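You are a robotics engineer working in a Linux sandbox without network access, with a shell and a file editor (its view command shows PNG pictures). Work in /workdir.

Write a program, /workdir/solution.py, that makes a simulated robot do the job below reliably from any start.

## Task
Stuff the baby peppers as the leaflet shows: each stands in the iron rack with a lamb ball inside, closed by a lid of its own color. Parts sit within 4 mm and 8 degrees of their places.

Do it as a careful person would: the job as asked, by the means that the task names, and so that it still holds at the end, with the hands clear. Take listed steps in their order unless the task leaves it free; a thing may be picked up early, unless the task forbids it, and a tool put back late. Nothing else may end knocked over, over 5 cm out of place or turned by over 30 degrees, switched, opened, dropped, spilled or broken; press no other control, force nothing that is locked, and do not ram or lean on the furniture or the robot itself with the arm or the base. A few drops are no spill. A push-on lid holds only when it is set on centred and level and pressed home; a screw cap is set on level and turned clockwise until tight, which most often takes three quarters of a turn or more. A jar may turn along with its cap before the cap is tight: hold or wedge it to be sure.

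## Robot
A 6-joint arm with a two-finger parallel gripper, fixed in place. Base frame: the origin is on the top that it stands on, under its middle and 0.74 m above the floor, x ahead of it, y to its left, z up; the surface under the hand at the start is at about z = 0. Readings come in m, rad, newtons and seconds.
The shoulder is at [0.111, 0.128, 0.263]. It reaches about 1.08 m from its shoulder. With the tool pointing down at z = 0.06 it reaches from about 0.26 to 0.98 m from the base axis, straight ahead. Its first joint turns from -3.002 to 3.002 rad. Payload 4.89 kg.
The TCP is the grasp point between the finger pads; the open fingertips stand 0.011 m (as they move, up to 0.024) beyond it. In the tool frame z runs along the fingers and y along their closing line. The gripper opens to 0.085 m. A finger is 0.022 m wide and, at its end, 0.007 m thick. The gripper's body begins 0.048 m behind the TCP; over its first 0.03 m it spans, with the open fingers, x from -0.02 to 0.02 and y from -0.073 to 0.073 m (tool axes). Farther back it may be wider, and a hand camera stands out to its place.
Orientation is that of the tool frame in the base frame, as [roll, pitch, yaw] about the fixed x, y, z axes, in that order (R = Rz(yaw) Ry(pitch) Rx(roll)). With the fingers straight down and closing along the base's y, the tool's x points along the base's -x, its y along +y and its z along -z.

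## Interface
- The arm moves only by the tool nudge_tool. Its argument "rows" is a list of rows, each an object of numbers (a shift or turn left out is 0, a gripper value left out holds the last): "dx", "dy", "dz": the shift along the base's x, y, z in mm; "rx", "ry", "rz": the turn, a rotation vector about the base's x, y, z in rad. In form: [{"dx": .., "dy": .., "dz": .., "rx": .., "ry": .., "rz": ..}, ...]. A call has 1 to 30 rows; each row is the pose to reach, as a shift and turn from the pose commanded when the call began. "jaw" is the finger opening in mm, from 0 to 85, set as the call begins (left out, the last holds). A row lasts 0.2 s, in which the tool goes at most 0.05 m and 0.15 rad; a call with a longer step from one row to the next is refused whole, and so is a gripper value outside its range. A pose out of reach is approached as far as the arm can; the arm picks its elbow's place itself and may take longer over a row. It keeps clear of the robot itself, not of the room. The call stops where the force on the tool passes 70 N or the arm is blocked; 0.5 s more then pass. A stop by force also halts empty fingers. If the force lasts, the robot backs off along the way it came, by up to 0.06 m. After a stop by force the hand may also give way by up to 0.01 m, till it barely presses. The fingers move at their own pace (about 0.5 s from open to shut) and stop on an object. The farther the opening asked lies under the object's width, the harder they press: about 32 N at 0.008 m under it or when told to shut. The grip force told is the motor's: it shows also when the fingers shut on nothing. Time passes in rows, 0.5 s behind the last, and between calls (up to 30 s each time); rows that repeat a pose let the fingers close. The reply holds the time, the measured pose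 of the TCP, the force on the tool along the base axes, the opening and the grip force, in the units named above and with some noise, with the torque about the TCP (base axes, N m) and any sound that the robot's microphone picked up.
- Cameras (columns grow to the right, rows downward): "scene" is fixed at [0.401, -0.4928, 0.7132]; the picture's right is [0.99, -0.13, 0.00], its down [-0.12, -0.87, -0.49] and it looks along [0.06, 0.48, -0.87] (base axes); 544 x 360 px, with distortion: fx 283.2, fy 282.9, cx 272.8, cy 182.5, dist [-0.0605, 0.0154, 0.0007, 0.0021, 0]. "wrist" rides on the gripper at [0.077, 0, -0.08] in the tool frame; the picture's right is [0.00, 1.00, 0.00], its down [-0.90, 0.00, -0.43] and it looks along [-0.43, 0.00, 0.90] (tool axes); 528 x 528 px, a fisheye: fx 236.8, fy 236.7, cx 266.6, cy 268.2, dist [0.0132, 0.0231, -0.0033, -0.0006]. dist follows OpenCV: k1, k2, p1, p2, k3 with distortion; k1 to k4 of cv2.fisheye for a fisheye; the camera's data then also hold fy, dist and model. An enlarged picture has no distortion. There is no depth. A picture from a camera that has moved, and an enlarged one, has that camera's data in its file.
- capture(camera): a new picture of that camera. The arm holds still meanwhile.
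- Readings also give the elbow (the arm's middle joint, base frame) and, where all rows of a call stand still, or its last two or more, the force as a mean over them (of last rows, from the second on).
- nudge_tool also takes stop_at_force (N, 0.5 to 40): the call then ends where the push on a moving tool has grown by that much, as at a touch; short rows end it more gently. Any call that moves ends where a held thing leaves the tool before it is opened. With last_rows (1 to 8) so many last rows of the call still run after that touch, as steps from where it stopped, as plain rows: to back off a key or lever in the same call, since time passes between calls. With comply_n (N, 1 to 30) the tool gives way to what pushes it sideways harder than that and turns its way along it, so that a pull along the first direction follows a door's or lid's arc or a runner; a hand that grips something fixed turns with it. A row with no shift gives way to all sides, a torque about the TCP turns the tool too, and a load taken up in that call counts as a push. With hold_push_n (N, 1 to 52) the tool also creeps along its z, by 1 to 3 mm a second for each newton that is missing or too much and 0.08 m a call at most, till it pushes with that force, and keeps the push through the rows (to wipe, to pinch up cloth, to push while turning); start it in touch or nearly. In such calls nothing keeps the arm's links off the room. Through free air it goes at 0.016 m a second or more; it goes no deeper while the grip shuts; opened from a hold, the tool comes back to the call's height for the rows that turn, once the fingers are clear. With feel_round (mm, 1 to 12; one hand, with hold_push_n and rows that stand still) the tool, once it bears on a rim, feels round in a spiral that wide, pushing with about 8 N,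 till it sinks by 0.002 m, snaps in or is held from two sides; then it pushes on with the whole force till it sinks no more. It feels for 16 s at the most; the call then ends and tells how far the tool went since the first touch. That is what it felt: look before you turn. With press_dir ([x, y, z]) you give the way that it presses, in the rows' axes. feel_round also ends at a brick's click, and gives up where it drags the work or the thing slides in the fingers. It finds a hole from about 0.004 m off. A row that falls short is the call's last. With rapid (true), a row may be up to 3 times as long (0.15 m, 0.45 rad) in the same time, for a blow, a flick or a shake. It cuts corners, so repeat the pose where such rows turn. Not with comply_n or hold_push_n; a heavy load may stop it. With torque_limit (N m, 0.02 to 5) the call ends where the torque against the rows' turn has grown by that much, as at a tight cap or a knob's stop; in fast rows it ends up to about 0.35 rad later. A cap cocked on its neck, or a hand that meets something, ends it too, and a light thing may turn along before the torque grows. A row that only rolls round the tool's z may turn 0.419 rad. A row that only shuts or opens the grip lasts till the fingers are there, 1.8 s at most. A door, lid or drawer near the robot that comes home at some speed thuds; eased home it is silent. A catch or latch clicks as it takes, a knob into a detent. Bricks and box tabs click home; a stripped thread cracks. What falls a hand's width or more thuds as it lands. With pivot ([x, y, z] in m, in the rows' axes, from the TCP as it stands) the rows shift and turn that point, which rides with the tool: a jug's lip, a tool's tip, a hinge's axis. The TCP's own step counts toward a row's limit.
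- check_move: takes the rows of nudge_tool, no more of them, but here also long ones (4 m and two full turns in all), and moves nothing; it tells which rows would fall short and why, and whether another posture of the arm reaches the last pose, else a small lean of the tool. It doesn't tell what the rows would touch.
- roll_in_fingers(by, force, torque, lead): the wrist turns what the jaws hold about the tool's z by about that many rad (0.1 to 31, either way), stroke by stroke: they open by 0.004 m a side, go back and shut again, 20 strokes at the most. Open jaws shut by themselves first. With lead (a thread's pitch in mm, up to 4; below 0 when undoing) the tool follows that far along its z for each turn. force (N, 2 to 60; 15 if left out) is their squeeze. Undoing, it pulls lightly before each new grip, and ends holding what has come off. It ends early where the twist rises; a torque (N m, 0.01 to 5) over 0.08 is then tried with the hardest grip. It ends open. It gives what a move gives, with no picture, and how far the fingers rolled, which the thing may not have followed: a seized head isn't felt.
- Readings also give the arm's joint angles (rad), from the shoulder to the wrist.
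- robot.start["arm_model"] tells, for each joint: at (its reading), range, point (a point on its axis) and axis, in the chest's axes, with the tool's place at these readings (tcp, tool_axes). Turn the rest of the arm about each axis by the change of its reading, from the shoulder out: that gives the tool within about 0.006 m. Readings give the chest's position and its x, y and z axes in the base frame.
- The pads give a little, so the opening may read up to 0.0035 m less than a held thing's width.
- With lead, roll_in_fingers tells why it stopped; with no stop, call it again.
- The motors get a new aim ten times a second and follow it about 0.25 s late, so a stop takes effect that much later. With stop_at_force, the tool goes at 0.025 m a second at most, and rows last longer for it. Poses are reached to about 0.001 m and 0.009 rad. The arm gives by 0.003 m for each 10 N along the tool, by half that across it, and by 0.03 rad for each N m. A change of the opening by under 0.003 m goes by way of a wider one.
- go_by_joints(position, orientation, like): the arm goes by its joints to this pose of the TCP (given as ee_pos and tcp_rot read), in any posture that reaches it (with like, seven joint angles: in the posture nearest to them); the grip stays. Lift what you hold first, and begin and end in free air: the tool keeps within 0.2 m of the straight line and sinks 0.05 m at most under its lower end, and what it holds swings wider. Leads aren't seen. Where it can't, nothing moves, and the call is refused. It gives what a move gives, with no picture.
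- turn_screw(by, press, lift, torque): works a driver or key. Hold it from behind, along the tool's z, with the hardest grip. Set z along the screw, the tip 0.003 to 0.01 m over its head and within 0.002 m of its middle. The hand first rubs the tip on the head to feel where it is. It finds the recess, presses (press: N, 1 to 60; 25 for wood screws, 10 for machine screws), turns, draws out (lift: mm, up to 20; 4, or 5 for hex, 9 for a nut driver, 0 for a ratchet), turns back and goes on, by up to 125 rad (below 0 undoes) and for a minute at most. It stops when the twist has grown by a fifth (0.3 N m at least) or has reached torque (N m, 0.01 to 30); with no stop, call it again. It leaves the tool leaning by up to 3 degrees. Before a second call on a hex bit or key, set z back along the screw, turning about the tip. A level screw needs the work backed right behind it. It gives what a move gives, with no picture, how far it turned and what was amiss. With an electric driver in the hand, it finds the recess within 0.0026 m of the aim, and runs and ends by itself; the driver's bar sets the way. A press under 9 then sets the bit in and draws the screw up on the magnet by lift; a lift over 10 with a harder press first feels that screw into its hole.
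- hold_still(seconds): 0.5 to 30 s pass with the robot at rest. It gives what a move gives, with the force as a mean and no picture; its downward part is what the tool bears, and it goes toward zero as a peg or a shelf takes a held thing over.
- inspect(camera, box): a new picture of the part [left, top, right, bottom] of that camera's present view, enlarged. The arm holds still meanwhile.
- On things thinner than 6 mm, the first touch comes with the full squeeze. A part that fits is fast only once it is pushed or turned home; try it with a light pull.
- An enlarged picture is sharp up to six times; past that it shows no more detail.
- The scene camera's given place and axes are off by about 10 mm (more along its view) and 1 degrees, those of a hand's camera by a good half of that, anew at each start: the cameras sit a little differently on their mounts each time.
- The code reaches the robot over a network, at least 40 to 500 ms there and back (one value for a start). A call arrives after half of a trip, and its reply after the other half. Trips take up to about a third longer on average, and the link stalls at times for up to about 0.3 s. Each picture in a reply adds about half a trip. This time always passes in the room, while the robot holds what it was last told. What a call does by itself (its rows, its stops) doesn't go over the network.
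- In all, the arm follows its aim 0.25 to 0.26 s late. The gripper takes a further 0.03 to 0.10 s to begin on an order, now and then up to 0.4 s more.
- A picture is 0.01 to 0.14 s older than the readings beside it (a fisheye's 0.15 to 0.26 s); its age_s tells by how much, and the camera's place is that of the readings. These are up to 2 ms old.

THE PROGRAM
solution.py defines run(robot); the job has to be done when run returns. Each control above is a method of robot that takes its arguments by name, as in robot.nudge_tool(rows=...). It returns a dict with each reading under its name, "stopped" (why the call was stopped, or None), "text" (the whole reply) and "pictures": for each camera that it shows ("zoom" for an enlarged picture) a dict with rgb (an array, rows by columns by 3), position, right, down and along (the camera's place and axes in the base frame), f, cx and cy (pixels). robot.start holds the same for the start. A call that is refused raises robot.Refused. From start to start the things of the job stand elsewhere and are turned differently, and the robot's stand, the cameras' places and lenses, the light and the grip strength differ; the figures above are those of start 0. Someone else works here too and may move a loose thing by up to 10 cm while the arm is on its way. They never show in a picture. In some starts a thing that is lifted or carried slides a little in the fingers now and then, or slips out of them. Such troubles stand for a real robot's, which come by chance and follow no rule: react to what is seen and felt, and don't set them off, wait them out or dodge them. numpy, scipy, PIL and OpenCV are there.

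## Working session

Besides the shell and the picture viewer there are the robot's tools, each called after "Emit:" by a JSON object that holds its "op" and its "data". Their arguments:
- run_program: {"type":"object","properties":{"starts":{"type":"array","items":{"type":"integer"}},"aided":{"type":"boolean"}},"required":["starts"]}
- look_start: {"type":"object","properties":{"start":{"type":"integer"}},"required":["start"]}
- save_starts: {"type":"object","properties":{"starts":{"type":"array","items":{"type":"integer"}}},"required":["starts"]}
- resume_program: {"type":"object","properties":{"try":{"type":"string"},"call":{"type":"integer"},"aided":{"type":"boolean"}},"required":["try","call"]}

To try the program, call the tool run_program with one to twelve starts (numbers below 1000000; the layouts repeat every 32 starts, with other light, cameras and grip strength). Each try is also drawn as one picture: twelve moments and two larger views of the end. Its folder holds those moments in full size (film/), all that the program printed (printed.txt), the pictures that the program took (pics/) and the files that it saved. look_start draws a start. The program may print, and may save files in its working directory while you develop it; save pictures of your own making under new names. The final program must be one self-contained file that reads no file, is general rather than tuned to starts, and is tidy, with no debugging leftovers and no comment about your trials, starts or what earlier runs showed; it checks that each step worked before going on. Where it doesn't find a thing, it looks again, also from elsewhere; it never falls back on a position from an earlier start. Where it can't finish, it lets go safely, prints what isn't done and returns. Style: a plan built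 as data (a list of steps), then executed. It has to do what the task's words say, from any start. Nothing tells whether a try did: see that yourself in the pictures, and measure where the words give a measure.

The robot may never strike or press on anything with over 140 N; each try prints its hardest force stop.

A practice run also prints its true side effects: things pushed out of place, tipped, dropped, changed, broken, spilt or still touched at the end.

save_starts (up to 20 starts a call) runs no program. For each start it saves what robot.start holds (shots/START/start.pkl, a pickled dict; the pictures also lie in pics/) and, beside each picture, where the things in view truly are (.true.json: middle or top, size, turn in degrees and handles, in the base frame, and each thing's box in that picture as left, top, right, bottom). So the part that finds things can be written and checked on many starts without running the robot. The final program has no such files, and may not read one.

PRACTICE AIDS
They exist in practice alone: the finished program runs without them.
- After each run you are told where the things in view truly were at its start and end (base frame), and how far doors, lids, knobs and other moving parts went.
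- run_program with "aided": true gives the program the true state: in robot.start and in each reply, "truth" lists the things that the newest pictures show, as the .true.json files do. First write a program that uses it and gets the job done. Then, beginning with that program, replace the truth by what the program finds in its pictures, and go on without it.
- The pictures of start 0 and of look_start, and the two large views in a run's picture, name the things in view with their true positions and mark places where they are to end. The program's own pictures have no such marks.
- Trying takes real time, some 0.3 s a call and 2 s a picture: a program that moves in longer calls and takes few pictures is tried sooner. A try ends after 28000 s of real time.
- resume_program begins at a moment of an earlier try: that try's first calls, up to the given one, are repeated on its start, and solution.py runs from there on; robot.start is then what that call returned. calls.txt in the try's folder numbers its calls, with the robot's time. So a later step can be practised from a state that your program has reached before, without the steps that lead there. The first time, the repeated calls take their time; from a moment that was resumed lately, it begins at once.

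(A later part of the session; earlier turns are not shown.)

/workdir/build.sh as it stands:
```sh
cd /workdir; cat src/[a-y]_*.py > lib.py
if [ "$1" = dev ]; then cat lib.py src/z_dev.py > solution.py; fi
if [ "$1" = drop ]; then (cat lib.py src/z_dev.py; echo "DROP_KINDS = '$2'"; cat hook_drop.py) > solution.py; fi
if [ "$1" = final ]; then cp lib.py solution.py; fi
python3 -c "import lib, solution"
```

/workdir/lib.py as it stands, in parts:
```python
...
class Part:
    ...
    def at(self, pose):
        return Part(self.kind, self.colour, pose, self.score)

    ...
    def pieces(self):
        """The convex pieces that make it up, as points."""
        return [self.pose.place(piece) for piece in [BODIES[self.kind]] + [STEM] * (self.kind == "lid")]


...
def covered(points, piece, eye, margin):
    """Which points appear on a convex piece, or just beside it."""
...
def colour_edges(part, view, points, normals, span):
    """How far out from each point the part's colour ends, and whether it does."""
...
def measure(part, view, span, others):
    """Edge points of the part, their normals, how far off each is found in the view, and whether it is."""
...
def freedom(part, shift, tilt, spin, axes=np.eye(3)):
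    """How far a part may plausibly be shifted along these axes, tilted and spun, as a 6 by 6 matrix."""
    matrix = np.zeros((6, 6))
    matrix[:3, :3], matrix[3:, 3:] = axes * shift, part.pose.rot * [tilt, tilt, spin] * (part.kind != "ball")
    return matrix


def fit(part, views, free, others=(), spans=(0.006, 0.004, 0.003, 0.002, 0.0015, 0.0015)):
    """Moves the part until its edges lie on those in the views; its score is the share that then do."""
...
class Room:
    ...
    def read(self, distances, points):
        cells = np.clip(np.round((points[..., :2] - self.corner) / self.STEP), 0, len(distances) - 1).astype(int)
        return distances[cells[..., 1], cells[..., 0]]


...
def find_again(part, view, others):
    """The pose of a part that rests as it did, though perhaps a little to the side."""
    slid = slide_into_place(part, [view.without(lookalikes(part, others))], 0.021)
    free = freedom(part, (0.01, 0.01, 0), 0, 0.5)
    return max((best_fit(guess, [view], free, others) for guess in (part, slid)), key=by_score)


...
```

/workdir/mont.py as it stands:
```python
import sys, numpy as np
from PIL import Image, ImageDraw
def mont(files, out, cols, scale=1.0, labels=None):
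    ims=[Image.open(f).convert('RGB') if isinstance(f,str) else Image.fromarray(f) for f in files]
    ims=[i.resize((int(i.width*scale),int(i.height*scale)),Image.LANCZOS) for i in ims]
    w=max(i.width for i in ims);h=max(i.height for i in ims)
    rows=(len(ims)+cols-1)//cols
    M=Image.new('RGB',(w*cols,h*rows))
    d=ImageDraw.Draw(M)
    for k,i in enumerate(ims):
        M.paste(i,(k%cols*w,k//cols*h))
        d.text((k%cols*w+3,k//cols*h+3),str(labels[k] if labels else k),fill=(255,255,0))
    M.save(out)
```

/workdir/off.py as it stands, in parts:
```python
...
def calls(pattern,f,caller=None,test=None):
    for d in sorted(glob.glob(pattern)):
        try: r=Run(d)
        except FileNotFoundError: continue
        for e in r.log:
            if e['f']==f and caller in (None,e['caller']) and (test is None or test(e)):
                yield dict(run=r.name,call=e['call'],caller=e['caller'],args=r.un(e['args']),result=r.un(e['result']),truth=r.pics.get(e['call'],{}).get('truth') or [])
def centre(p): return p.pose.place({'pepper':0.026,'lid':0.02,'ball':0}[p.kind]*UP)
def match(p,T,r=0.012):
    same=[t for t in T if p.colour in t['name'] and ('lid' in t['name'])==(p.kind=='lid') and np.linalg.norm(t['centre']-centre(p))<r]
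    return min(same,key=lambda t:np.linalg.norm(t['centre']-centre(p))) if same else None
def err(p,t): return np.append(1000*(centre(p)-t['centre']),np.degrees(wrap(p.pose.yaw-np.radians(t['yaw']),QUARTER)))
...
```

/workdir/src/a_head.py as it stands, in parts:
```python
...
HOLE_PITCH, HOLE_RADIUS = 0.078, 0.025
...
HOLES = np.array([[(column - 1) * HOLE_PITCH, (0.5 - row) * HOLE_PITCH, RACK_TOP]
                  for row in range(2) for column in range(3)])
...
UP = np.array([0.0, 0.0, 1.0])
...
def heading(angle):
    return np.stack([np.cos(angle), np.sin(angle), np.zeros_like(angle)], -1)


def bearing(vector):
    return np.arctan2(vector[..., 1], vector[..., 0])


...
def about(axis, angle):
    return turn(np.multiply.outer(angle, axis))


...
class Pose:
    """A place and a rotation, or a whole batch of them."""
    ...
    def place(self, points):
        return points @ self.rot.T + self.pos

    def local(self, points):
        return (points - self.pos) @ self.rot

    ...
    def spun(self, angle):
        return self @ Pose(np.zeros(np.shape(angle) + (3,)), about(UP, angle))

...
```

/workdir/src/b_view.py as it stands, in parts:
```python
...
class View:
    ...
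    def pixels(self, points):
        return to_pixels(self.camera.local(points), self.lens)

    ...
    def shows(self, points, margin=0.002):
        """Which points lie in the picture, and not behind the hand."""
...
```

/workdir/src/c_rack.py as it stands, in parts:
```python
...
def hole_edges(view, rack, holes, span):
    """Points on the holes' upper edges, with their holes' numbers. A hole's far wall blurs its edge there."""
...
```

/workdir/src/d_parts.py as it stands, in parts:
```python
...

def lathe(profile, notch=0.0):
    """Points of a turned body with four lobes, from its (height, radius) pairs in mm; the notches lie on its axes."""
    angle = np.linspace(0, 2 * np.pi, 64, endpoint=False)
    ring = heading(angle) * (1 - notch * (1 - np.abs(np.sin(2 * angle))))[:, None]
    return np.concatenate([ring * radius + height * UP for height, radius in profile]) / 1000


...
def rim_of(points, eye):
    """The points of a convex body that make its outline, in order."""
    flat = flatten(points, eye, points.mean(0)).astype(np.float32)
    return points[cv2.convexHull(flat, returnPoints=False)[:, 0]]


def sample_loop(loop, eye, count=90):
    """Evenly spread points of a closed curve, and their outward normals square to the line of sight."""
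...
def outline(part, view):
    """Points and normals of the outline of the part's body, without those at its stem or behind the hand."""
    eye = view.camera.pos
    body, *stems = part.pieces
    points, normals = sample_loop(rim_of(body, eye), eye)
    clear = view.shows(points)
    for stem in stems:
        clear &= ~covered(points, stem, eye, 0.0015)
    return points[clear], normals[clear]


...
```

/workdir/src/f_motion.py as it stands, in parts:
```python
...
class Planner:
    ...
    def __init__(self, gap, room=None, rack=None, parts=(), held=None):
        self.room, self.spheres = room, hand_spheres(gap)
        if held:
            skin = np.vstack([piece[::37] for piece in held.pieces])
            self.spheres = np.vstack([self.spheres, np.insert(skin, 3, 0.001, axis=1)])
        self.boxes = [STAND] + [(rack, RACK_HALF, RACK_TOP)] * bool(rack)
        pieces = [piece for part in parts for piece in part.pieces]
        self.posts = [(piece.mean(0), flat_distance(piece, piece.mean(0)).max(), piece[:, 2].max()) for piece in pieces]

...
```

```bash
cd /workdir; grep -v '^$' runs/015_start47/printed.txt | cut -c1-190 | awk '/red pepper at hole 4/{c++} c>=1' | sed -n '1,110p' | grep -v grasp
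```

```text
-- red pepper at hole 4
   [40] pick_up/find_again red pepper 0.82 at [ 0.455 -0.056  0.029] moved [2.1 0.5 0. ] tilt 0 | err [ 0.4 -0.7  0. ] yaw 1 true tilt 0
red pepper at hole 4: the fingers did not get hold of it
   [52] search/find_strays 3 red pepper 0.95 [ 0.4  -0.08  0.03], red pepper 0.41 [0.38 0.11 0.01], red pepper 0.38 [0.43 0.15 0.05]
   [58] search/find_pose red pepper 0.79 at [ 0.399 -0.075  0.029] moved [-0.3  1.1  0.7] tilt 0 | err [ 0.1  0.2 -0.3] yaw 0 true tilt 0
   [60] pick_up/find_again red pepper 0.84 at [ 0.399 -0.075  0.029] moved [-0.  -0.3  0. ] tilt 0 | err [ 0.1 -0.1 -0.3] yaw 2 true tilt 0
   [67] put_down/best_fit red pepper 0.90 at [ 0.643 -0.253  0.074] moved [ 0.3 -0.1 -0.1] tilt 0 | err [ 0.  -0.5 -0.2] yaw 0 true tilt 0
   [67] sees_place/refine_rack 1.0000 moved [ 0.2 -0.2  0. ]
   [76] look_at_seat/best_fit red pepper 0.95 at [ 0.645 -0.25   0.035] moved [ 0.1  0.4 -0.1] tilt 1 | err [-0.4 -0.3 -0.1] yaw 1 true tilt 0
-- yellow pepper at hole 2
   [78] pick_up/find_again yellow pepper 0.88 at [ 0.394 -0.3    0.029] moved [ 1. -1.  0.] tilt 0 | err [ 0.3 -0.3  0. ] yaw 0 true tilt 0
   [83] put_down/best_fit yellow pepper 0.86 at [ 0.534 -0.251  0.074] moved [ 0.1 -0.1 -0.2] tilt 0 | err [ 0.6 -0.8 -0.4] yaw 1 true tilt 0
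   [83] sees_place/refine_rack 1.0000 moved [0.2 0.6 0. ]
   [91] look_at_seat/best_fit yellow pepper 0.89 at [ 0.536 -0.251  0.035] moved [ 1.  -0.7 -0.2] tilt 0 | err [ 0.7 -0.3 -0.2] yaw -2 true tilt 0
-- yellow pepper at hole 5
   [93] pick_up/find_again yellow pepper 0.70 at [0.598 0.109 0.029] moved [ 0.9 -2.9  0. ] tilt 0 | err [ 0.2 -0.1  0. ] yaw -1 true tilt 0
   [100] put_down/best_fit yellow pepper 0.80 at [ 0.59  -0.195  0.074] moved [ 0.1 -0.1  0.1] tilt 0 | err [ 0.2 -0.8 -0. ] yaw 1 true tilt 0
   [100] sees_place/refine_rack 1.0000 moved [ 0.2 -0.4  0. ]
   [107] look_at_seat/best_fit yellow pepper 0.91 at [ 0.59  -0.196  0.034] moved [ 0.9 -0.3 -0.7] tilt 1 | err [ 1.2 -0.8 -0.7] yaw 1 true tilt 0
-- red pepper at hole 3
   [109] pick_up/find_again red pepper 0.83 at [0.409 0.03  0.029] moved [ 3.4 -0.8  0. ] tilt 0 
   [115] put_down/best_fit red pepper 0.87 at [ 0.48  -0.197  0.072] moved [ 0.8 -0.2 -0.3] tilt 1 
   [115] sees_place/refine_rack 1.0000 moved [0.2 0.3 0. ]
   [122] look_at_seat/best_fit red pepper 0.94 at [ 0.479 -0.197  0.035] moved [-0.4 -0.9  0.1] tilt 0 
-- green pepper at hole 6
   [124] pick_up/find_again green pepper 0.89 at [ 0.219 -0.048  0.029] moved [ 2.2 -0.6  0. ] tilt 0 | err [ 0.6 -0.8  0. ] yaw 0 true tilt 0
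   [129] put_down/best_fit green pepper 0.90 at [ 0.534 -0.139  0.073] moved [ 0.5 -0.1 -0.7] tilt 1 | err [-0.2  0.5  0.2] yaw 1 true tilt 3
   [129] sees_place/refine_rack 0.0000 moved [0. 0. 0.]
green pepper at hole 6: its place is not where it was
   [137] put_down/best_fit green pepper 0.91 at [ 0.534 -0.139  0.072] moved [ 0.4 -0.2 -0.9] tilt 1 | err [0.2 1.  0.1] yaw 1 true tilt 4
   [137] sees_place/refine_rack 0.0000 moved [0. 0. 0.]
green pepper at hole 6: its place is not where it was
   [145] put_down/best_fit green pepper 0.90 at [ 0.537 -0.141  0.073] moved [ 0.7 -0.1  0. ] tilt 0 | err [ 0.2  0.1 -0.4] yaw 2 true tilt 4
   [145] sees_place/refine_rack 0.0000 moved [0. 0. 0.]
green pepper at hole 6: its place is not where it was
   [153] put_down/best_fit green pepper 0.91 at [ 0.535 -0.141  0.075] moved [ 0.5 -0.2  0. ] tilt 0 | err [-0.3  0.2 -0.4] yaw -0 true tilt 3
   [153] sees_place/refine_rack 0.0000 moved [0. 0. 0.]
green pepper at hole 6: its place is not where it was
   [161] put_down/best_fit green pepper 0.91 at [ 0.538 -0.14   0.075] moved [ 0.5 -0.   0.2] tilt 1 | err [-0.3  1.1 -0.2] yaw 1 true tilt 3
   [161] sees_place/refine_rack 0.0000 moved [0. 0. 0.]
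green pepper at hole 6: its place is not where it was
   [169] put_down/best_fit green pepper 0.91 at [ 0.536 -0.139  0.073] moved [ 0.5 -0.1 -0.7] tilt 1 | err [-0.5  0.4 -0.6] yaw -0 true tilt 5
   [169] sees_place/refine_rack 0.0000 moved [0. 0. 0.]
green pepper at hole 6: its place is not where it was
   [177] put_down/best_fit green pepper 0.90 at [ 0.536 -0.142  0.074] moved [ 1.  -0.2 -0.4] tilt 1 | err [-0.4  0.4  0.4] yaw -1 true tilt 6
   [177] sees_place/refine_rack 0.0000 moved [0. 0. 0.]
green pepper at hole 6: its place is not where it was
   [185] put_down/best_fit green pepper 0.88 at [ 0.537 -0.139  0.074] moved [ 1.1  0.1 -0.3] tilt 1 | err [ 0.   0.4 -0.3] yaw 2 true tilt 5
   [185] sees_place/refine_rack 0.0000 moved [0. 0. 0.]
green pepper at hole 6: its place is not where it was
-- lamb ball at hole 1
   [201] search/find_strays 1 green pepper 0.99 [ 0.37 -0.3   0.03]
   [207] search/find_pose green pepper 0.84 at [ 0.367 -0.305  0.029] moved [ 0.1 -0.8 -3. ] tilt 1 | err [ 0.1 -0.6 -0. ] yaw 0 true tilt 0
   [209] pick_up/find_again lamb ball 0.90 at [ 0.731 -0.187  0.018] moved [-1.8 -1.4  0. ] tilt 0 | err [ 0.5  0.4 -2. ] yaw 31 true tilt 0
   [216] put_down/fit lamb ball 0.83 at [ 0.594 -0.304  0.088] moved [ 0.1 -0.1  0.6] tilt 0 | err [-0.  -0.4 -1.8] yaw 30 true tilt 1
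   [216] sees_place/fit green pepper 0.36 at [ 0.593 -0.304  0.035] moved [-1.1  1.  -0. ] tilt 0 | err [ 4.1  2.5 -0. ] yaw 1 true tilt 0
lamb ball at hole 1: its place is not where it was
   [224] put_down/fit lamb ball 0.83 at [ 0.589 -0.308  0.088] moved [ 0.2 -0.3  0.5] tilt 0 | err [-0.4 -0.2 -1.4] yaw 30 true tilt 1
   [224] sees_place/fit green pepper 0.85 at [ 0.589 -0.307  0.035] moved [1.1 1.1 0. ] tilt 0 | err [ 0.4 -0.7 -0. ] yaw -0 true tilt 0
   [231] look_at_seat/tint_inside 0.50
-- lamb ball at hole 3
   [233] pick_up/find_again lamb ball 0.93 at [0.574 0.033 0.018] moved [ 0.3 -1.1  0. ] tilt 0 | err [-0.4 -0.4  2. ] yaw 24 true tilt 0
   [238] put_down/fit lamb ball 0.84 at [ 0.477 -0.197  0.087] moved [-0.5  0.3  0.1] tilt 0 | err [-0.7  0.2  1.5] yaw 24 true tilt 1
   [238] sees_place/fit red pepper 0.78 at [ 0.479 -0.197  0.035] moved [ 0.6  1.  -0. ] tilt 0 
   [247] look_at_seat/tint_inside 0.68
-- lamb ball at hole 2
   [249] pick_up/find_again lamb ball 0.86 at [ 0.683 -0.144  0.018] moved [-1.1 -0.9  0. ] tilt 0 | err [ 1.3  0.8 -2. ] yaw -9 true tilt 0
   [256] put_down/fit lamb ball 0.79 at [ 0.535 -0.253  0.089] moved [-0.3  0.3  0.9] tilt 0 | err [ 0.9 -0.6 -1.3] yaw -8 true tilt 1
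   [256] sees_place/fit yellow pepper 0.76 at [ 0.536 -0.251  0.035] moved [ 0.8  1.  -0. ] tilt 0 | err [ 0.7 -0.3 -0.2] yaw -2 true tilt 0
   [263] look_at_seat/tint_inside 0.55
-- lamb ball at hole 4
   [265] pick_up/find_again lamb ball 0.90 at [ 0.634 -0.102  0.018] moved [ 0.8 -1.1  0. ] tilt 0 | err [ 1.1  0.6 -2. ] yaw 41 true tilt 0
   [270] put_down/fit lamb ball 0.76 at [ 0.642 -0.25   0.089] moved [-0.2  0.   0.4] tilt 0 | err [ 0.4 -0.3 -2.5] yaw 41 true tilt 2
   [270] sees_place/fit red pepper 0.77 at [ 0.645 -0.25   0.035] moved [1.1 1.4 0. ] tilt 1 | err [-0.  -0.5 -0.1] yaw 0 true tilt 0
   [279] look_at_seat/tint_inside 0.64
-- lamb ball at hole 5
   [281] pick_up/find_again lamb ball 0.88 at [ 0.764 -0.147  0.018] moved [-1.1 -0.9  0. ] tilt 0 
   [288] put_down/fit lamb ball 0.76 at [ 0.59  -0.196  0.089] moved [-0.1  0.   0.5] tilt 0 
   [288] sees_place/fit yellow pepper 0.78 at [ 0.59  -0.196  0.034] moved [0.7 1.  0. ] tilt 1 | err [ 1.4 -1.1 -0.7] yaw 0 true tilt 0
   [295] look_at_seat/tint_inside 0.56
-- red lid at hole 3
   [297] pick_up/find_again red lid 0.74 at [ 0.579 -0.532  0.01 ] moved [-0.3 -1.4  0. ] tilt 0 
   [304] put_down/fit red lid 0.91 at [ 0.48  -0.199  0.083] moved [ 0.4 -0.  -0. ] tilt 1 
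   [304] sees_place/fit red pepper 0.72 at [ 0.479 -0.197  0.035] moved [ 0.1 -0.1  0. ] tilt 0 
   [312] look_at_seat/best_fit red lid 0.76 at [ 0.478 -0.197  0.062] moved [-1.1 -0.3 -0.1] tilt 0 
-- yellow lid at hole 5
   [314] pick_up/find_again yellow lid 0.85 at [ 0.796 -0.256  0.01 ] moved [ 0.3 -2.2 -0. ] tilt 0 | err [-0.4 -0.4  0. ] yaw 2 true tilt 0
   [319] put_down/fit yellow lid 0.88 at [ 0.591 -0.197  0.082] moved [ 0.  -0.8 -0.1] tilt 0 | err [ 0.1 -1.  -0.2] yaw 1 true tilt 0
   [319] sees_place/fit yellow pepper 0.74 at [ 0.59  -0.196  0.034] moved [-0.5 -0.1 -0. ] tilt 1 | err [ 0.9 -1.2 -0.7] yaw 0 true tilt 0
   [326] look_at_seat/best_fit yellow lid 0.79 at [ 0.59  -0.196  0.061] moved [-0.3  0.5 -0.7] tilt 0 | err [ 0.6 -0.8 -0.7] yaw 0 true tilt 0
-- yellow lid at hole 2
   [328] pick_up/find_again yellow lid 0.82 at [ 0.465 -0.416  0.01 ] moved [-0.4 -2.6  0. ] tilt 0 | err [ 0.9 -0.8  0. ] yaw 1 true tilt 0
   [333] put_down/fit yellow lid 0.76 at [ 0.536 -0.251  0.079] moved [ 0.1 -0.3 -0.2] tilt 0 | err [1.  0.2 0.5] yaw 6 true tilt 0
   [333] sees_place/fit yellow pepper 0.66 at [ 0.535 -0.252  0.035] moved [-0.4 -0.4  0. ] tilt 0 | err [ 0.3 -0.7 -0.2] yaw -2 true tilt 0
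   [342] look_at_seat/best_fit yellow lid 0.74 at [ 0.534 -0.252  0.062] moved [-1.2 -0.5 -0.2] tilt 1 | err [ 0.3 -0.2 -0.2] yaw -11 true tilt 0
yellow lid at hole 2: it does not sit right
```

```bash
cd /workdir; cat > t15.py <<'E'
from off import *
ims=[]
for e in calls('runs/015_start47','refine_rack'):
    v,rack,holes=e['args']
    if e['call'] in (115,129,137):
        im=v.lens['rgb'].copy()
        pts=rack.place(HOLES[holes[0]])+HOLE_RADIUS*heading(np.linspace(0,6.28,60))
        for q in v.pixels(pts): cv2.circle(im,(int(q[0]),int(q[1])),1,(0,255,255),-1)
        p,n,s=hole_edges(v,rack,holes,0.005); print(e['call'],len(p),s, 180-np.degrees(v.tool.tilt))
        for q in v.pixels(p) if len(p) else []: cv2.circle(im,(int(q[0]),int(q[1])),2,(255,0,255),-1)
        ims.append(im)
mont(ims,'v/a.png',3)
E
python3 t15.py
```

```text
115 25 25 0.4982548534047453
129 7 7 29.893531616221026
137 0 0 30.84317738449684
```

View /workdir/v/a.png

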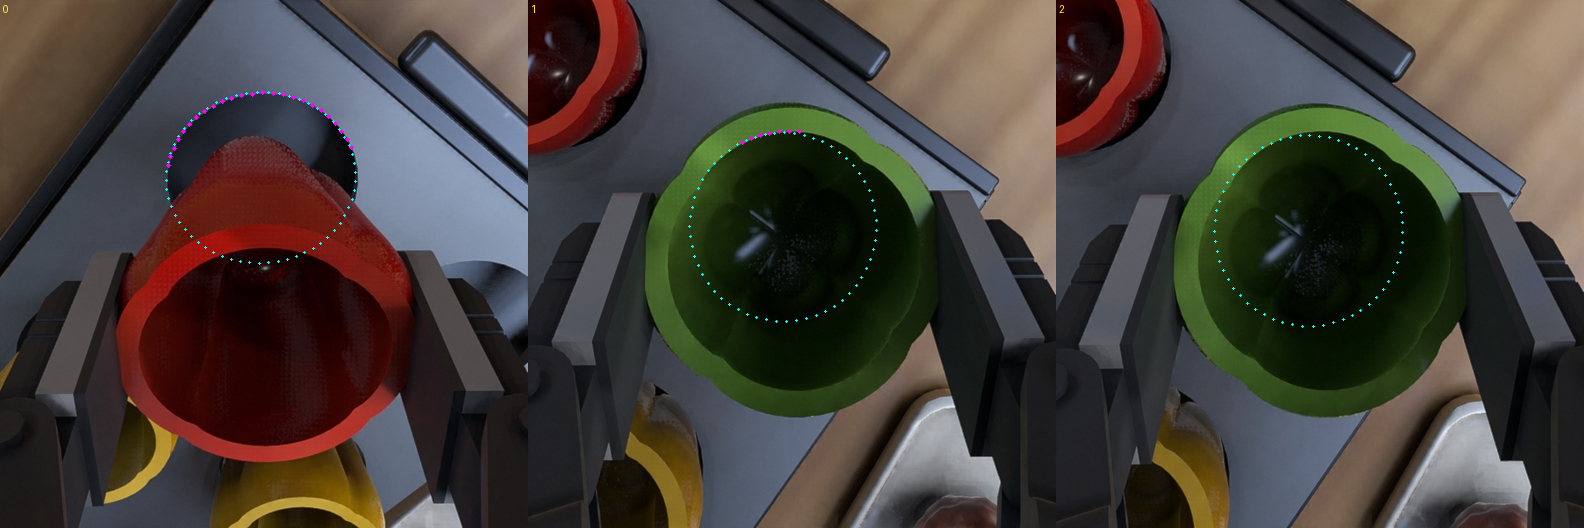

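```bash
cd /workdir; cat > t16.py <<'E'
from off import *
ims=[];L=[]
want={('015_start44',257),('015_start45',288),('015_start47',342),('015_start47',328),('015_start47',326),('015_start45',276),('015_start44',270),('015_start44',271)}
for f in ('find_again','best_fit'):
  for e in calls('runs/015_start4[457]',f):
    if (e['run'],e['call']) in want:
        p=e['result']; v=e['args'][1]; v=v[0] if isinstance(v,list) else v; t=match(p,e['truth'])
        im=v.lens['rgb']; c=v.pixels(p.middle).astype(int); h=150
        im=np.clip(im.astype(float)*1.6,0,255).astype(np.uint8)
        pts,n,o,fd=measure(p,v,0.0015,e['args'][-1])
        big=cv2.resize(im,None,fx=2,fy=2,interpolation=cv2.INTER_CUBIC)
        for q,ff in zip(v.pixels(pts+o[:,None]*n),fd): cv2.circle(big,(int(2*q[0]+1),int(2*q[1]+1)),1,(0,255,255) if ff else (255,0,255),-1)
        ims.append(big[max(0,2*c[1]-260):2*c[1]+260,max(0,2*c[0]-260):2*c[0]+260]); L.append(f"{e['run']} {e['call']} {err(p,t) if t else ''}")
mont(ims,'v/a.png',3,1,L)
E
python3 t16.py
```

```text
(no output)
```

View /workdir/v/a.png

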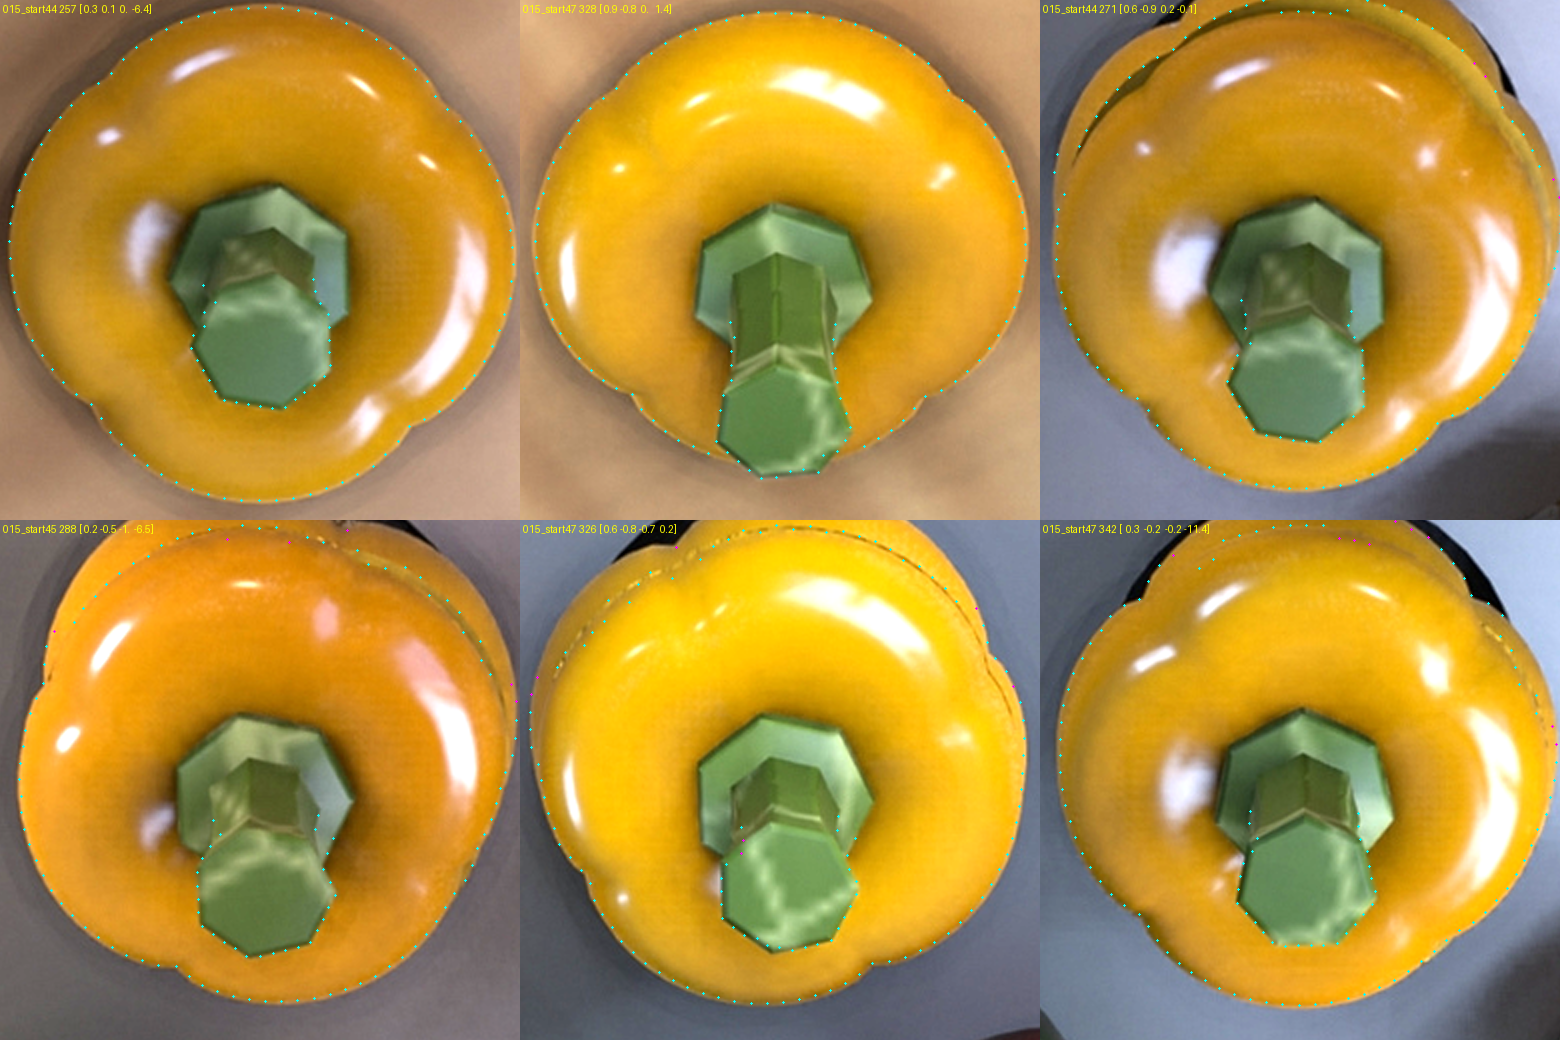

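```bash
cd /workdir; cat > t17.py <<'E'
from off import *
import matplotlib; matplotlib.use('Agg'); import matplotlib.pyplot as plt
fig,ax=plt.subplots(2,1,figsize=(14,9)); A=[]
for e in calls('runs/01[45]_*','find_again',test=lambda e:e['result'][1]=='lid'):
    p=e['result']; v=e['args'][1]; t=match(p,e['truth'])
    if not t: continue
    pose=Pose(p.pose.pos,about(UP,np.radians(t['yaw'])))
    ang=np.radians(np.arange(0,360,2.)); pts=pose.place(heading(ang)*0.0245+0.0075*UP); n=heading(ang)@pose.rot.T
    o,f=colour_edges(p,v,pts,n,0.003); f&=v.shows(pts)&~covered(pts,p.pieces[1],v.camera.pos,0.003)
    r=np.where(f,24.5+1000*o,np.nan)
    B=np.c_[np.ones_like(ang),np.cos(ang),np.sin(ang),np.cos(2*ang),np.sin(2*ang)]; c=np.linalg.lstsq(B[f],r[f],rcond=None)[0]; r=r-B[:,1:]@c[1:]
    ax[0].plot(np.degrees(ang),r,lw=.5); A.append(r)
m=np.nanmedian(A,0); ax[1].plot(np.degrees(ang),m); ax[1].plot(np.degrees(ang),25.4*(1-0.067*(1-np.abs(np.sin(2*ang))))); ax[0].set_ylim(22,27); ax[1].grid()
print(np.round(m.reshape(4,-1).mean(0),2).tolist())
plt.savefig('v/a.png',dpi=80)
E
python3 t17.py
```

```text
Traceback (most recent call last):
  File "/workdir/t17.py", line 2, in <module>
    import matplotlib; matplotlib.use('Agg'); import matplotlib.pyplot as plt
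    ^^^^^^^^^^^^^^^^^
ModuleNotFoundError: No module named 'matplotlib'
```

View /workdir/v/a.png

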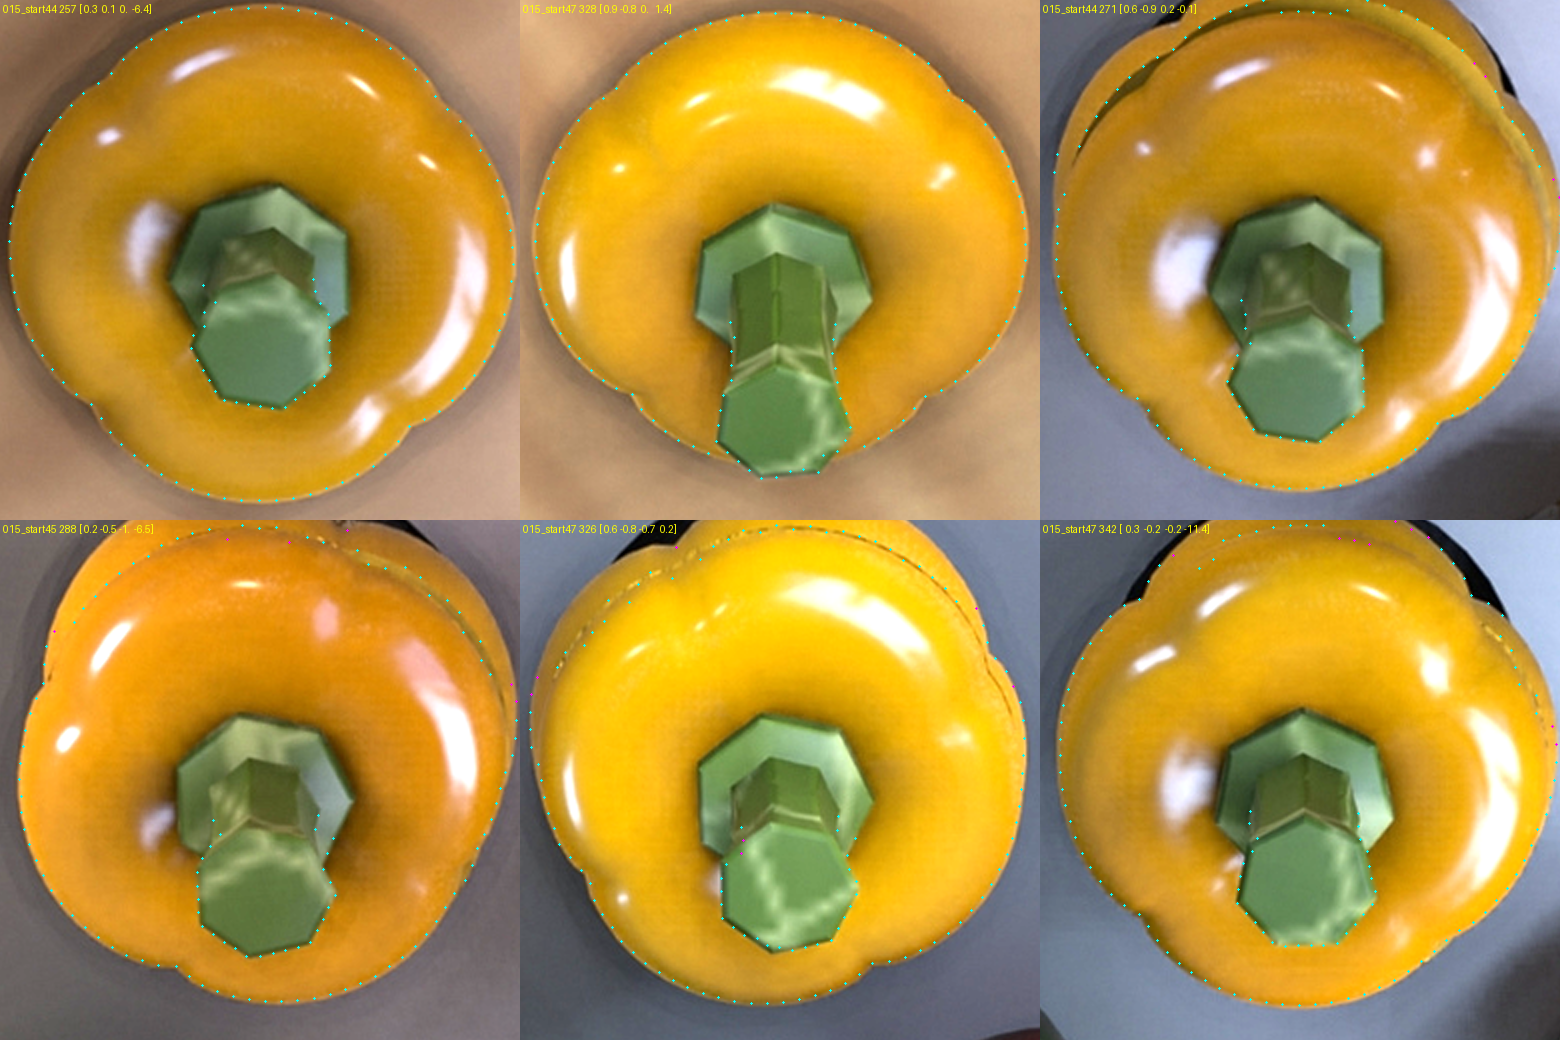

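```bash
cd /workdir; sed -i '/matplotlib/d; s/^fig.*; A=\[\]/A=[]/; s/ax\[0\].plot.*; A.append/A.append/; /plt.savefig/d; s/^m=np.nanmedian(A,0).*/m=np.nanmedian(A,0); print(np.round(m.reshape(4,-1)[:,::2],1)); print(np.round(25.4*(1-0.067*(1-np.abs(np.sin(2*ang[:45])))),2).tolist())/' t17.py; python3 t17.py
```

```text
[[24.2 24.4 24.8 24.9 25.1 25.3 25.4 25.7 25.6 25.6 25.6 25.7 25.7 25.7 25.6 25.5 25.4 25.4 25.2 25.  24.6 24.6 24.3]
 [24.2 24.4 24.7 24.9 25.1 25.3 25.3 25.5 25.4 25.5 25.5 25.5 25.5 25.5 25.5 25.4 25.3 25.3 25.1 24.9 24.7 24.5 24.2]
 [24.2 24.3 24.6 24.9 25.1 25.2 25.3 25.3 25.4 25.5 25.5 25.5 25.5 25.6 25.5 25.5 25.4 25.3 25.2 25.  24.8 24.6 24.3]
 [24.3 24.4 24.6 24.9 25.1 25.3 25.3 25.4 25.5 25.5 25.6 25.6 25.6 25.6 25.5 25.5 25.5 25.4 25.2 25.1 25.  24.6 24.4]]
[23.7, 23.82, 23.94, 24.05, 24.17, 24.28, 24.39, 24.5, 24.6, 24.7, 24.79, 24.88, 24.96, 25.04, 25.11, 25.17, 25.23, 25.28, 25.32, 25.35, 25.37, 25.39, 25.4, 25.4, 25.39, 25.37, 25.35, 25.32, 25.28, 25.23, 25.17, 25.11, 25.04, 24.96, 24.88, 24.79, 24.7, 24.6, 24.5, 24.39, 24.28, 24.17, 24.05, 23.94, 23.82]
[24.24, 24.29, 24.38, 24.56, 24.68, 24.79, 24.9, 24.99, 25.08, 25.15, 25.25, 25.29, 25.34, 25.42, 25.46, 25.49, 25.5, 25.56, 25.53, 25.59, 25.54, 25.59, 25.57, 25.62, 25.57, 25.59, 25.58, 25.55, 25.51, 25.54, 25.47, 25.46, 25.4, 25.36, 25.33, 25.23, 25.17, 25.12, 25.01, 24.9, 24.78, 24.63, 24.57, 24.38, 24.29]
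```

```bash
cd /workdir; python3 - <<'E'
def sub(path, old, new, count=1):
    s=open(path).read(); assert s.count(old)>=1,(path,old); open(path,'w').write(s.replace(old,new,count))
d='src/d_parts.py'
s=open(d).read()
a=s.index('def lathe'); b=s.index('STEM = ')
s=s[:a]+'''def lathe(profile):
    """Points of a turned body, from its (height, radius) pairs in mm."""
    ring = heading(np.linspace(0, 2 * np.pi, 96, endpoint=False))
    return np.concatenate([ring * radius + height * UP for height, radius in profile]) / 1000


def lobed(points):
    """Gives points of a turned body a pepper's four lobes; the notches between them lie on its axes."""
    notch = 0.056 * (1 - np.abs(np.sin(2 * bearing(points))) ** 0.75)
    return points * (1 - np.outer(notch, [1, 1, 0]))


# A pepper's and a lid's origin is the middle of its foot, a ball's its centre.
BODIES = {
    "pepper": lathe([(0, 15), (2, 19.3), (5, 20.8), (10, 22), (20, 24), (30, 25.6), (38, 26.8), (43, 27.2),
                     (48, 26.6), (52, 25.5)]),
    "lid": lathe([(0, 15), (1.5, 17), (4, 18), (6, 25.5), (9, 25.4), (12, 24.5), (15, 21.8), (17, 15)]),
    "ball": lathe([(16.3 * np.sin(a), 16.3 * np.cos(a)) for a in np.linspace(-1.5, 1.5, 21)]),
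}
RIM_EDGES = [lobed(lathe([(52, radius)])) for radius in (21.1, 25.1)]
'''+s[b:]
open(d,'w').write(s)
sub(d,'''    points, normals = sample_loop(rim_of(body, eye), eye)
''','''    loop = rim_of(body, eye)
    points, normals = sample_loop(loop if part.kind == "ball" else part.pose.place(lobed(part.pose.local(loop))), eye)
''')
sub('src/f_motion.py','piece[::37]','piece[::55]')
E
sh build.sh; cat > t14.py <<'E'
from off import *
import sys
from multiprocessing import Pool
def one(d):
  out=[]
  for f in ('best_fit','fit','find_again'):
    for e in calls(d,f):
      p=getattr(lib,f)(*e['args']) if len(sys.argv)>2 else e['result']; t=match(p,e['truth'])
      if t: out.append(((e['caller'],p.kind),(np.r_[err(p,t)*[1,1,1,p.kind!='ball'],np.degrees(p.pose.tilt),100*p.score],e['run'],e['call'])))
  return out
R={}
for o in Pool(6).map(one,sorted(glob.glob(sys.argv[1]))):
    for k,x in o: R.setdefault(k,[]).append(x)
for k,w in R.items():
    v=np.array([x[0] for x in w]); print(k,len(v),'mean',v.mean(0),'sd',v.std(0)[:4],'max',np.abs(v).max(0)[:5],'low',np.sort(v[:,-1])[:4].round())
    for x in w:
        if abs(x[0][3])>4.5 or np.hypot(*x[0][:2])>(2.5 if k[1]=='ball' else 1.8): print('    ',*x)
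E
nproc; time python3 t14.py 'runs/015*' re
```

```text
2
('put_down', 'pepper') 39 mean [ 0.1  0.1 -0.4  0.2  0.5 86. ] sd [0.4 0.5 0.4 1.4] max [1.  1.1 1.2 4.5 1.1] low [77. 80. 81. 82.]
     [-0.4 -0.5 -0.9 -4.5  0.3 81.8] 015_start45 46
     [ 0.6 -1.  -0.6  4.5  0.  83.7] 015_start47 83
('look_at_seat', 'pepper') 31 mean [ 0.1 -0.1 -0.6  0.1  0.5 90.5] sd [0.5 0.4 0.3 0.6] max [1.2 0.9 1.3 1.6 1. ] low [84. 85. 85. 86.]
('look_at_seat', 'lid') 71 mean [ 0.  -0.1 -0.7 -0.9  0.5 77.9] sd [0.5 0.6 0.6 3.4] max [ 1.   2.   1.6 17.3  1.2] low [67. 68. 69. 69.]
     [ 0.4 -1.1  0.4 -5.   0.9 73.5] 015_start44 271
     [ 0.1 -0.6 -0.9  4.6  0.5 78.2] 015_start45 288
     [-0.  -2.   0.9 -0.3  0.9 80.4] 015_start45 320
     [ -0.6  -0.3   0.1 -17.3   0.7  70.5] 015_start49 283
     [ -0.6  -0.4   0.1 -17.2   0.7  70.7] 015_start49 310
('put_down', 'ball') 31 mean [ 0.3 -0.  -2.   0.   0.2 79.1] sd [0.8 0.8 1.5 0. ] max [3.  2.1 5.3 0.  0.4] low [69. 70. 71. 73.]
     [ 3.  -1.7 -5.3 -0.   0.1 68.6] 015_start47 440
('sees_place', 'pepper') 63 mean [ 0.3 -0.1 -0.3 -0.   0.6 73.6] sd [0.7 0.7 0.4 1. ] max [4.1 2.3 0.9 2.9 1.1] low [35. 58. 62. 63.]
     [ 0.9  2.3 -0.9  0.5  1.  71.7] 015_start44 262
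     [ 4.1  1.7 -0.   1.1  0.2 35.3] 015_start47 216
     [ 1.4 -1.1 -0.7  0.3  1.1 74.2] 015_start47 288
('put_down', 'lid') 32 mean [ 0.4 -0.1 -0.2 -0.1  0.6 85.4] sd [0.4 0.6 0.4 2.4] max [1.4 1.3 1.3 6.8 1.2] low [73. 75. 76. 77.]
     [-0.2 -0.1  0.2 -6.8  0.9 74.9] 015_start44 262
     [-0.2 -0.2 -0.5  6.3  0.5 89.2] 015_start45 281
     [ 1.2  0.3  0.4  5.5  0.  73.2] 015_start47 333
('pick_up', 'pepper') 36 mean [-0.  -0.2 -0.   1.   0.1 83.1] sd [0.4 0.4 0.1 6. ] max [ 1.   1.1  0.3 36.2  0.6] low [50. 70. 72. 74.]
     [-0.5 -0.6  0.  36.2  0.  50.1] 015_start51 72
('pick_up', 'ball') 30 mean [ 0.1  0.6 -1.5  0.   0.  88.3] sd [0.9 0.9 1.4 0. ] max [2.  2.7 2.  0.  0. ] low [80. 84. 85. 85.]
     [ 0.   2.7 -2.  -0.   0.  88.8] 015_start45 188
('pick_up', 'lid') 32 mean [ 0.2 -0.2 -0.  -0.2  0.  77.1] sd [0.5 0.5 0.2 7.7] max [ 1.3  1.2  1.  19.4  0.5] low [67. 67. 70. 70.]
     [ 0.8 -0.6  0.   8.1  0.  76.2] 015_start44 211
     [ 0.3  0.  -0.  13.9  0.  67.3] 015_start44 257
     [  0.5   0.6  -0.  -19.4   0.   67.4] 015_start44 273
     [-0.6 -1.2 -0.  -8.4  0.  74.7] 015_start45 223
     [ 0.4 -0.4  0.  -5.3  0.  78.6] 015_start45 274
     [-0.4 -0.  -0.  -5.1  0.  72.2] 015_start46 257
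     [ 0.5  0.2 -0.  -5.6  0.  79.9] 015_start46 275
     [-0.4 -0.4 -0.  12.7  0.  72. ] 015_start47 314
     [ 0.3  0.2 -0.2 13.4  0.5 69.7] 015_start47 344
     [  0.8  -0.4  -0.  -14.4   0.   69.5] 015_start47 360
     [ 0.7 -0.4 -0.  -7.   0.  79.6] 015_start47 376
     [ 0.   0.2  0.  10.7  0.  77.5] 015_start49 239
     [-0.5  0.1  0.   6.4  0.  80. ] 015_start49 255
     [-0.5  0.3  0.  -6.4  0.  77.8] 015_start51 258
     [ -0.1  -0.   -0.  -12.8   0.   72.7] 015_start51 275
     [-0.6 -0.6  0.  10.   0.  74.4] 015_start51 291
real	0m12.719s
user	0m24.042s
sys	0m0.283s
```

```bash
cd /workdir; cat > t16.py <<'E'
from off import *
ims=[];L=[]
for e in calls('runs/015_start44','find_again',test=lambda e:e['call'] in (257,273,211)):
    p0,v,others=e['args']; p=find_again(*e['args']); t=match(p,e['truth'])
    q=p.at(Pose(p.pose.pos,about(UP,np.radians(t['yaw']))))
    for s in range(-30,31,10):
        r=fit(q.at(q.pose.spun(np.radians(s))),[v],freedom(q,(0.01,0.01,0),0,0.5),others); print(s,err(r,t),round(r.score,2))
    im=v.lens['rgb']; c=v.pixels(p.middle).astype(int)
    pts,n,o,fd=measure(q,v,0.0015,others)
    big=cv2.resize(im,None,fx=2,fy=2,interpolation=cv2.INTER_CUBIC)
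    for a,b,ff in zip(v.pixels(pts),v.pixels(pts+0.001*n),fd): cv2.line(big,(int(2*a[0]+1),int(2*a[1]+1)),(int(2*b[0]+1),int(2*b[1]+1)),(0,255,255) if ff else (255,0,255),1)
    ims.append(big[max(0,2*c[1]-280):2*c[1]+280,max(0,2*c[0]-280):2*c[0]+280]); L.append(f"{e['run']} {e['call']}")
mont(ims,'v/a.png',3,1,L)
E
python3 t16.py
```

```text
-30 [  0.8  -0.6   0.  -13.7] 0.73
-20 [  0.8  -0.6   0.  -10.2] 0.75
-10 [ 0.9 -0.6  0.  -8.3] 0.77
0 [ 0.8 -0.6  0.   7.3] 0.77
10 [ 0.8 -0.6  0.   8.8] 0.76
20 [ 0.9 -0.6  0.   9.8] 0.76
30 [ 0.9 -0.5  0.  13.1] 0.73
-30 [  0.2   0.1   0.  -20.4] 0.65
-20 [  0.2   0.1   0.  -15.9] 0.66
-10 [  0.2   0.1   0.  -14.4] 0.67
0 [  0.3   0.1   0.  -13.7] 0.67
10 [ 0.3  0.   0.  12.4] 0.66
20 [ 0.3  0.1  0.  15.2] 0.66
30 [ 0.3  0.2  0.  18.9] 0.64
-30 [  0.5   0.6   0.  -22.2] 0.67
-20 [  0.4   0.6   0.  -19.9] 0.68
-10 [  0.4   0.6   0.  -17.2] 0.68
0 [-0.   0.9  0.  -2.6] 0.67
10 [ 0.1  0.9  0.  -0.3] 0.67
20 [ 0.2  0.1  0.  16.7] 0.66
30 [ 0.3  0.1  0.  25.3] 0.61
```

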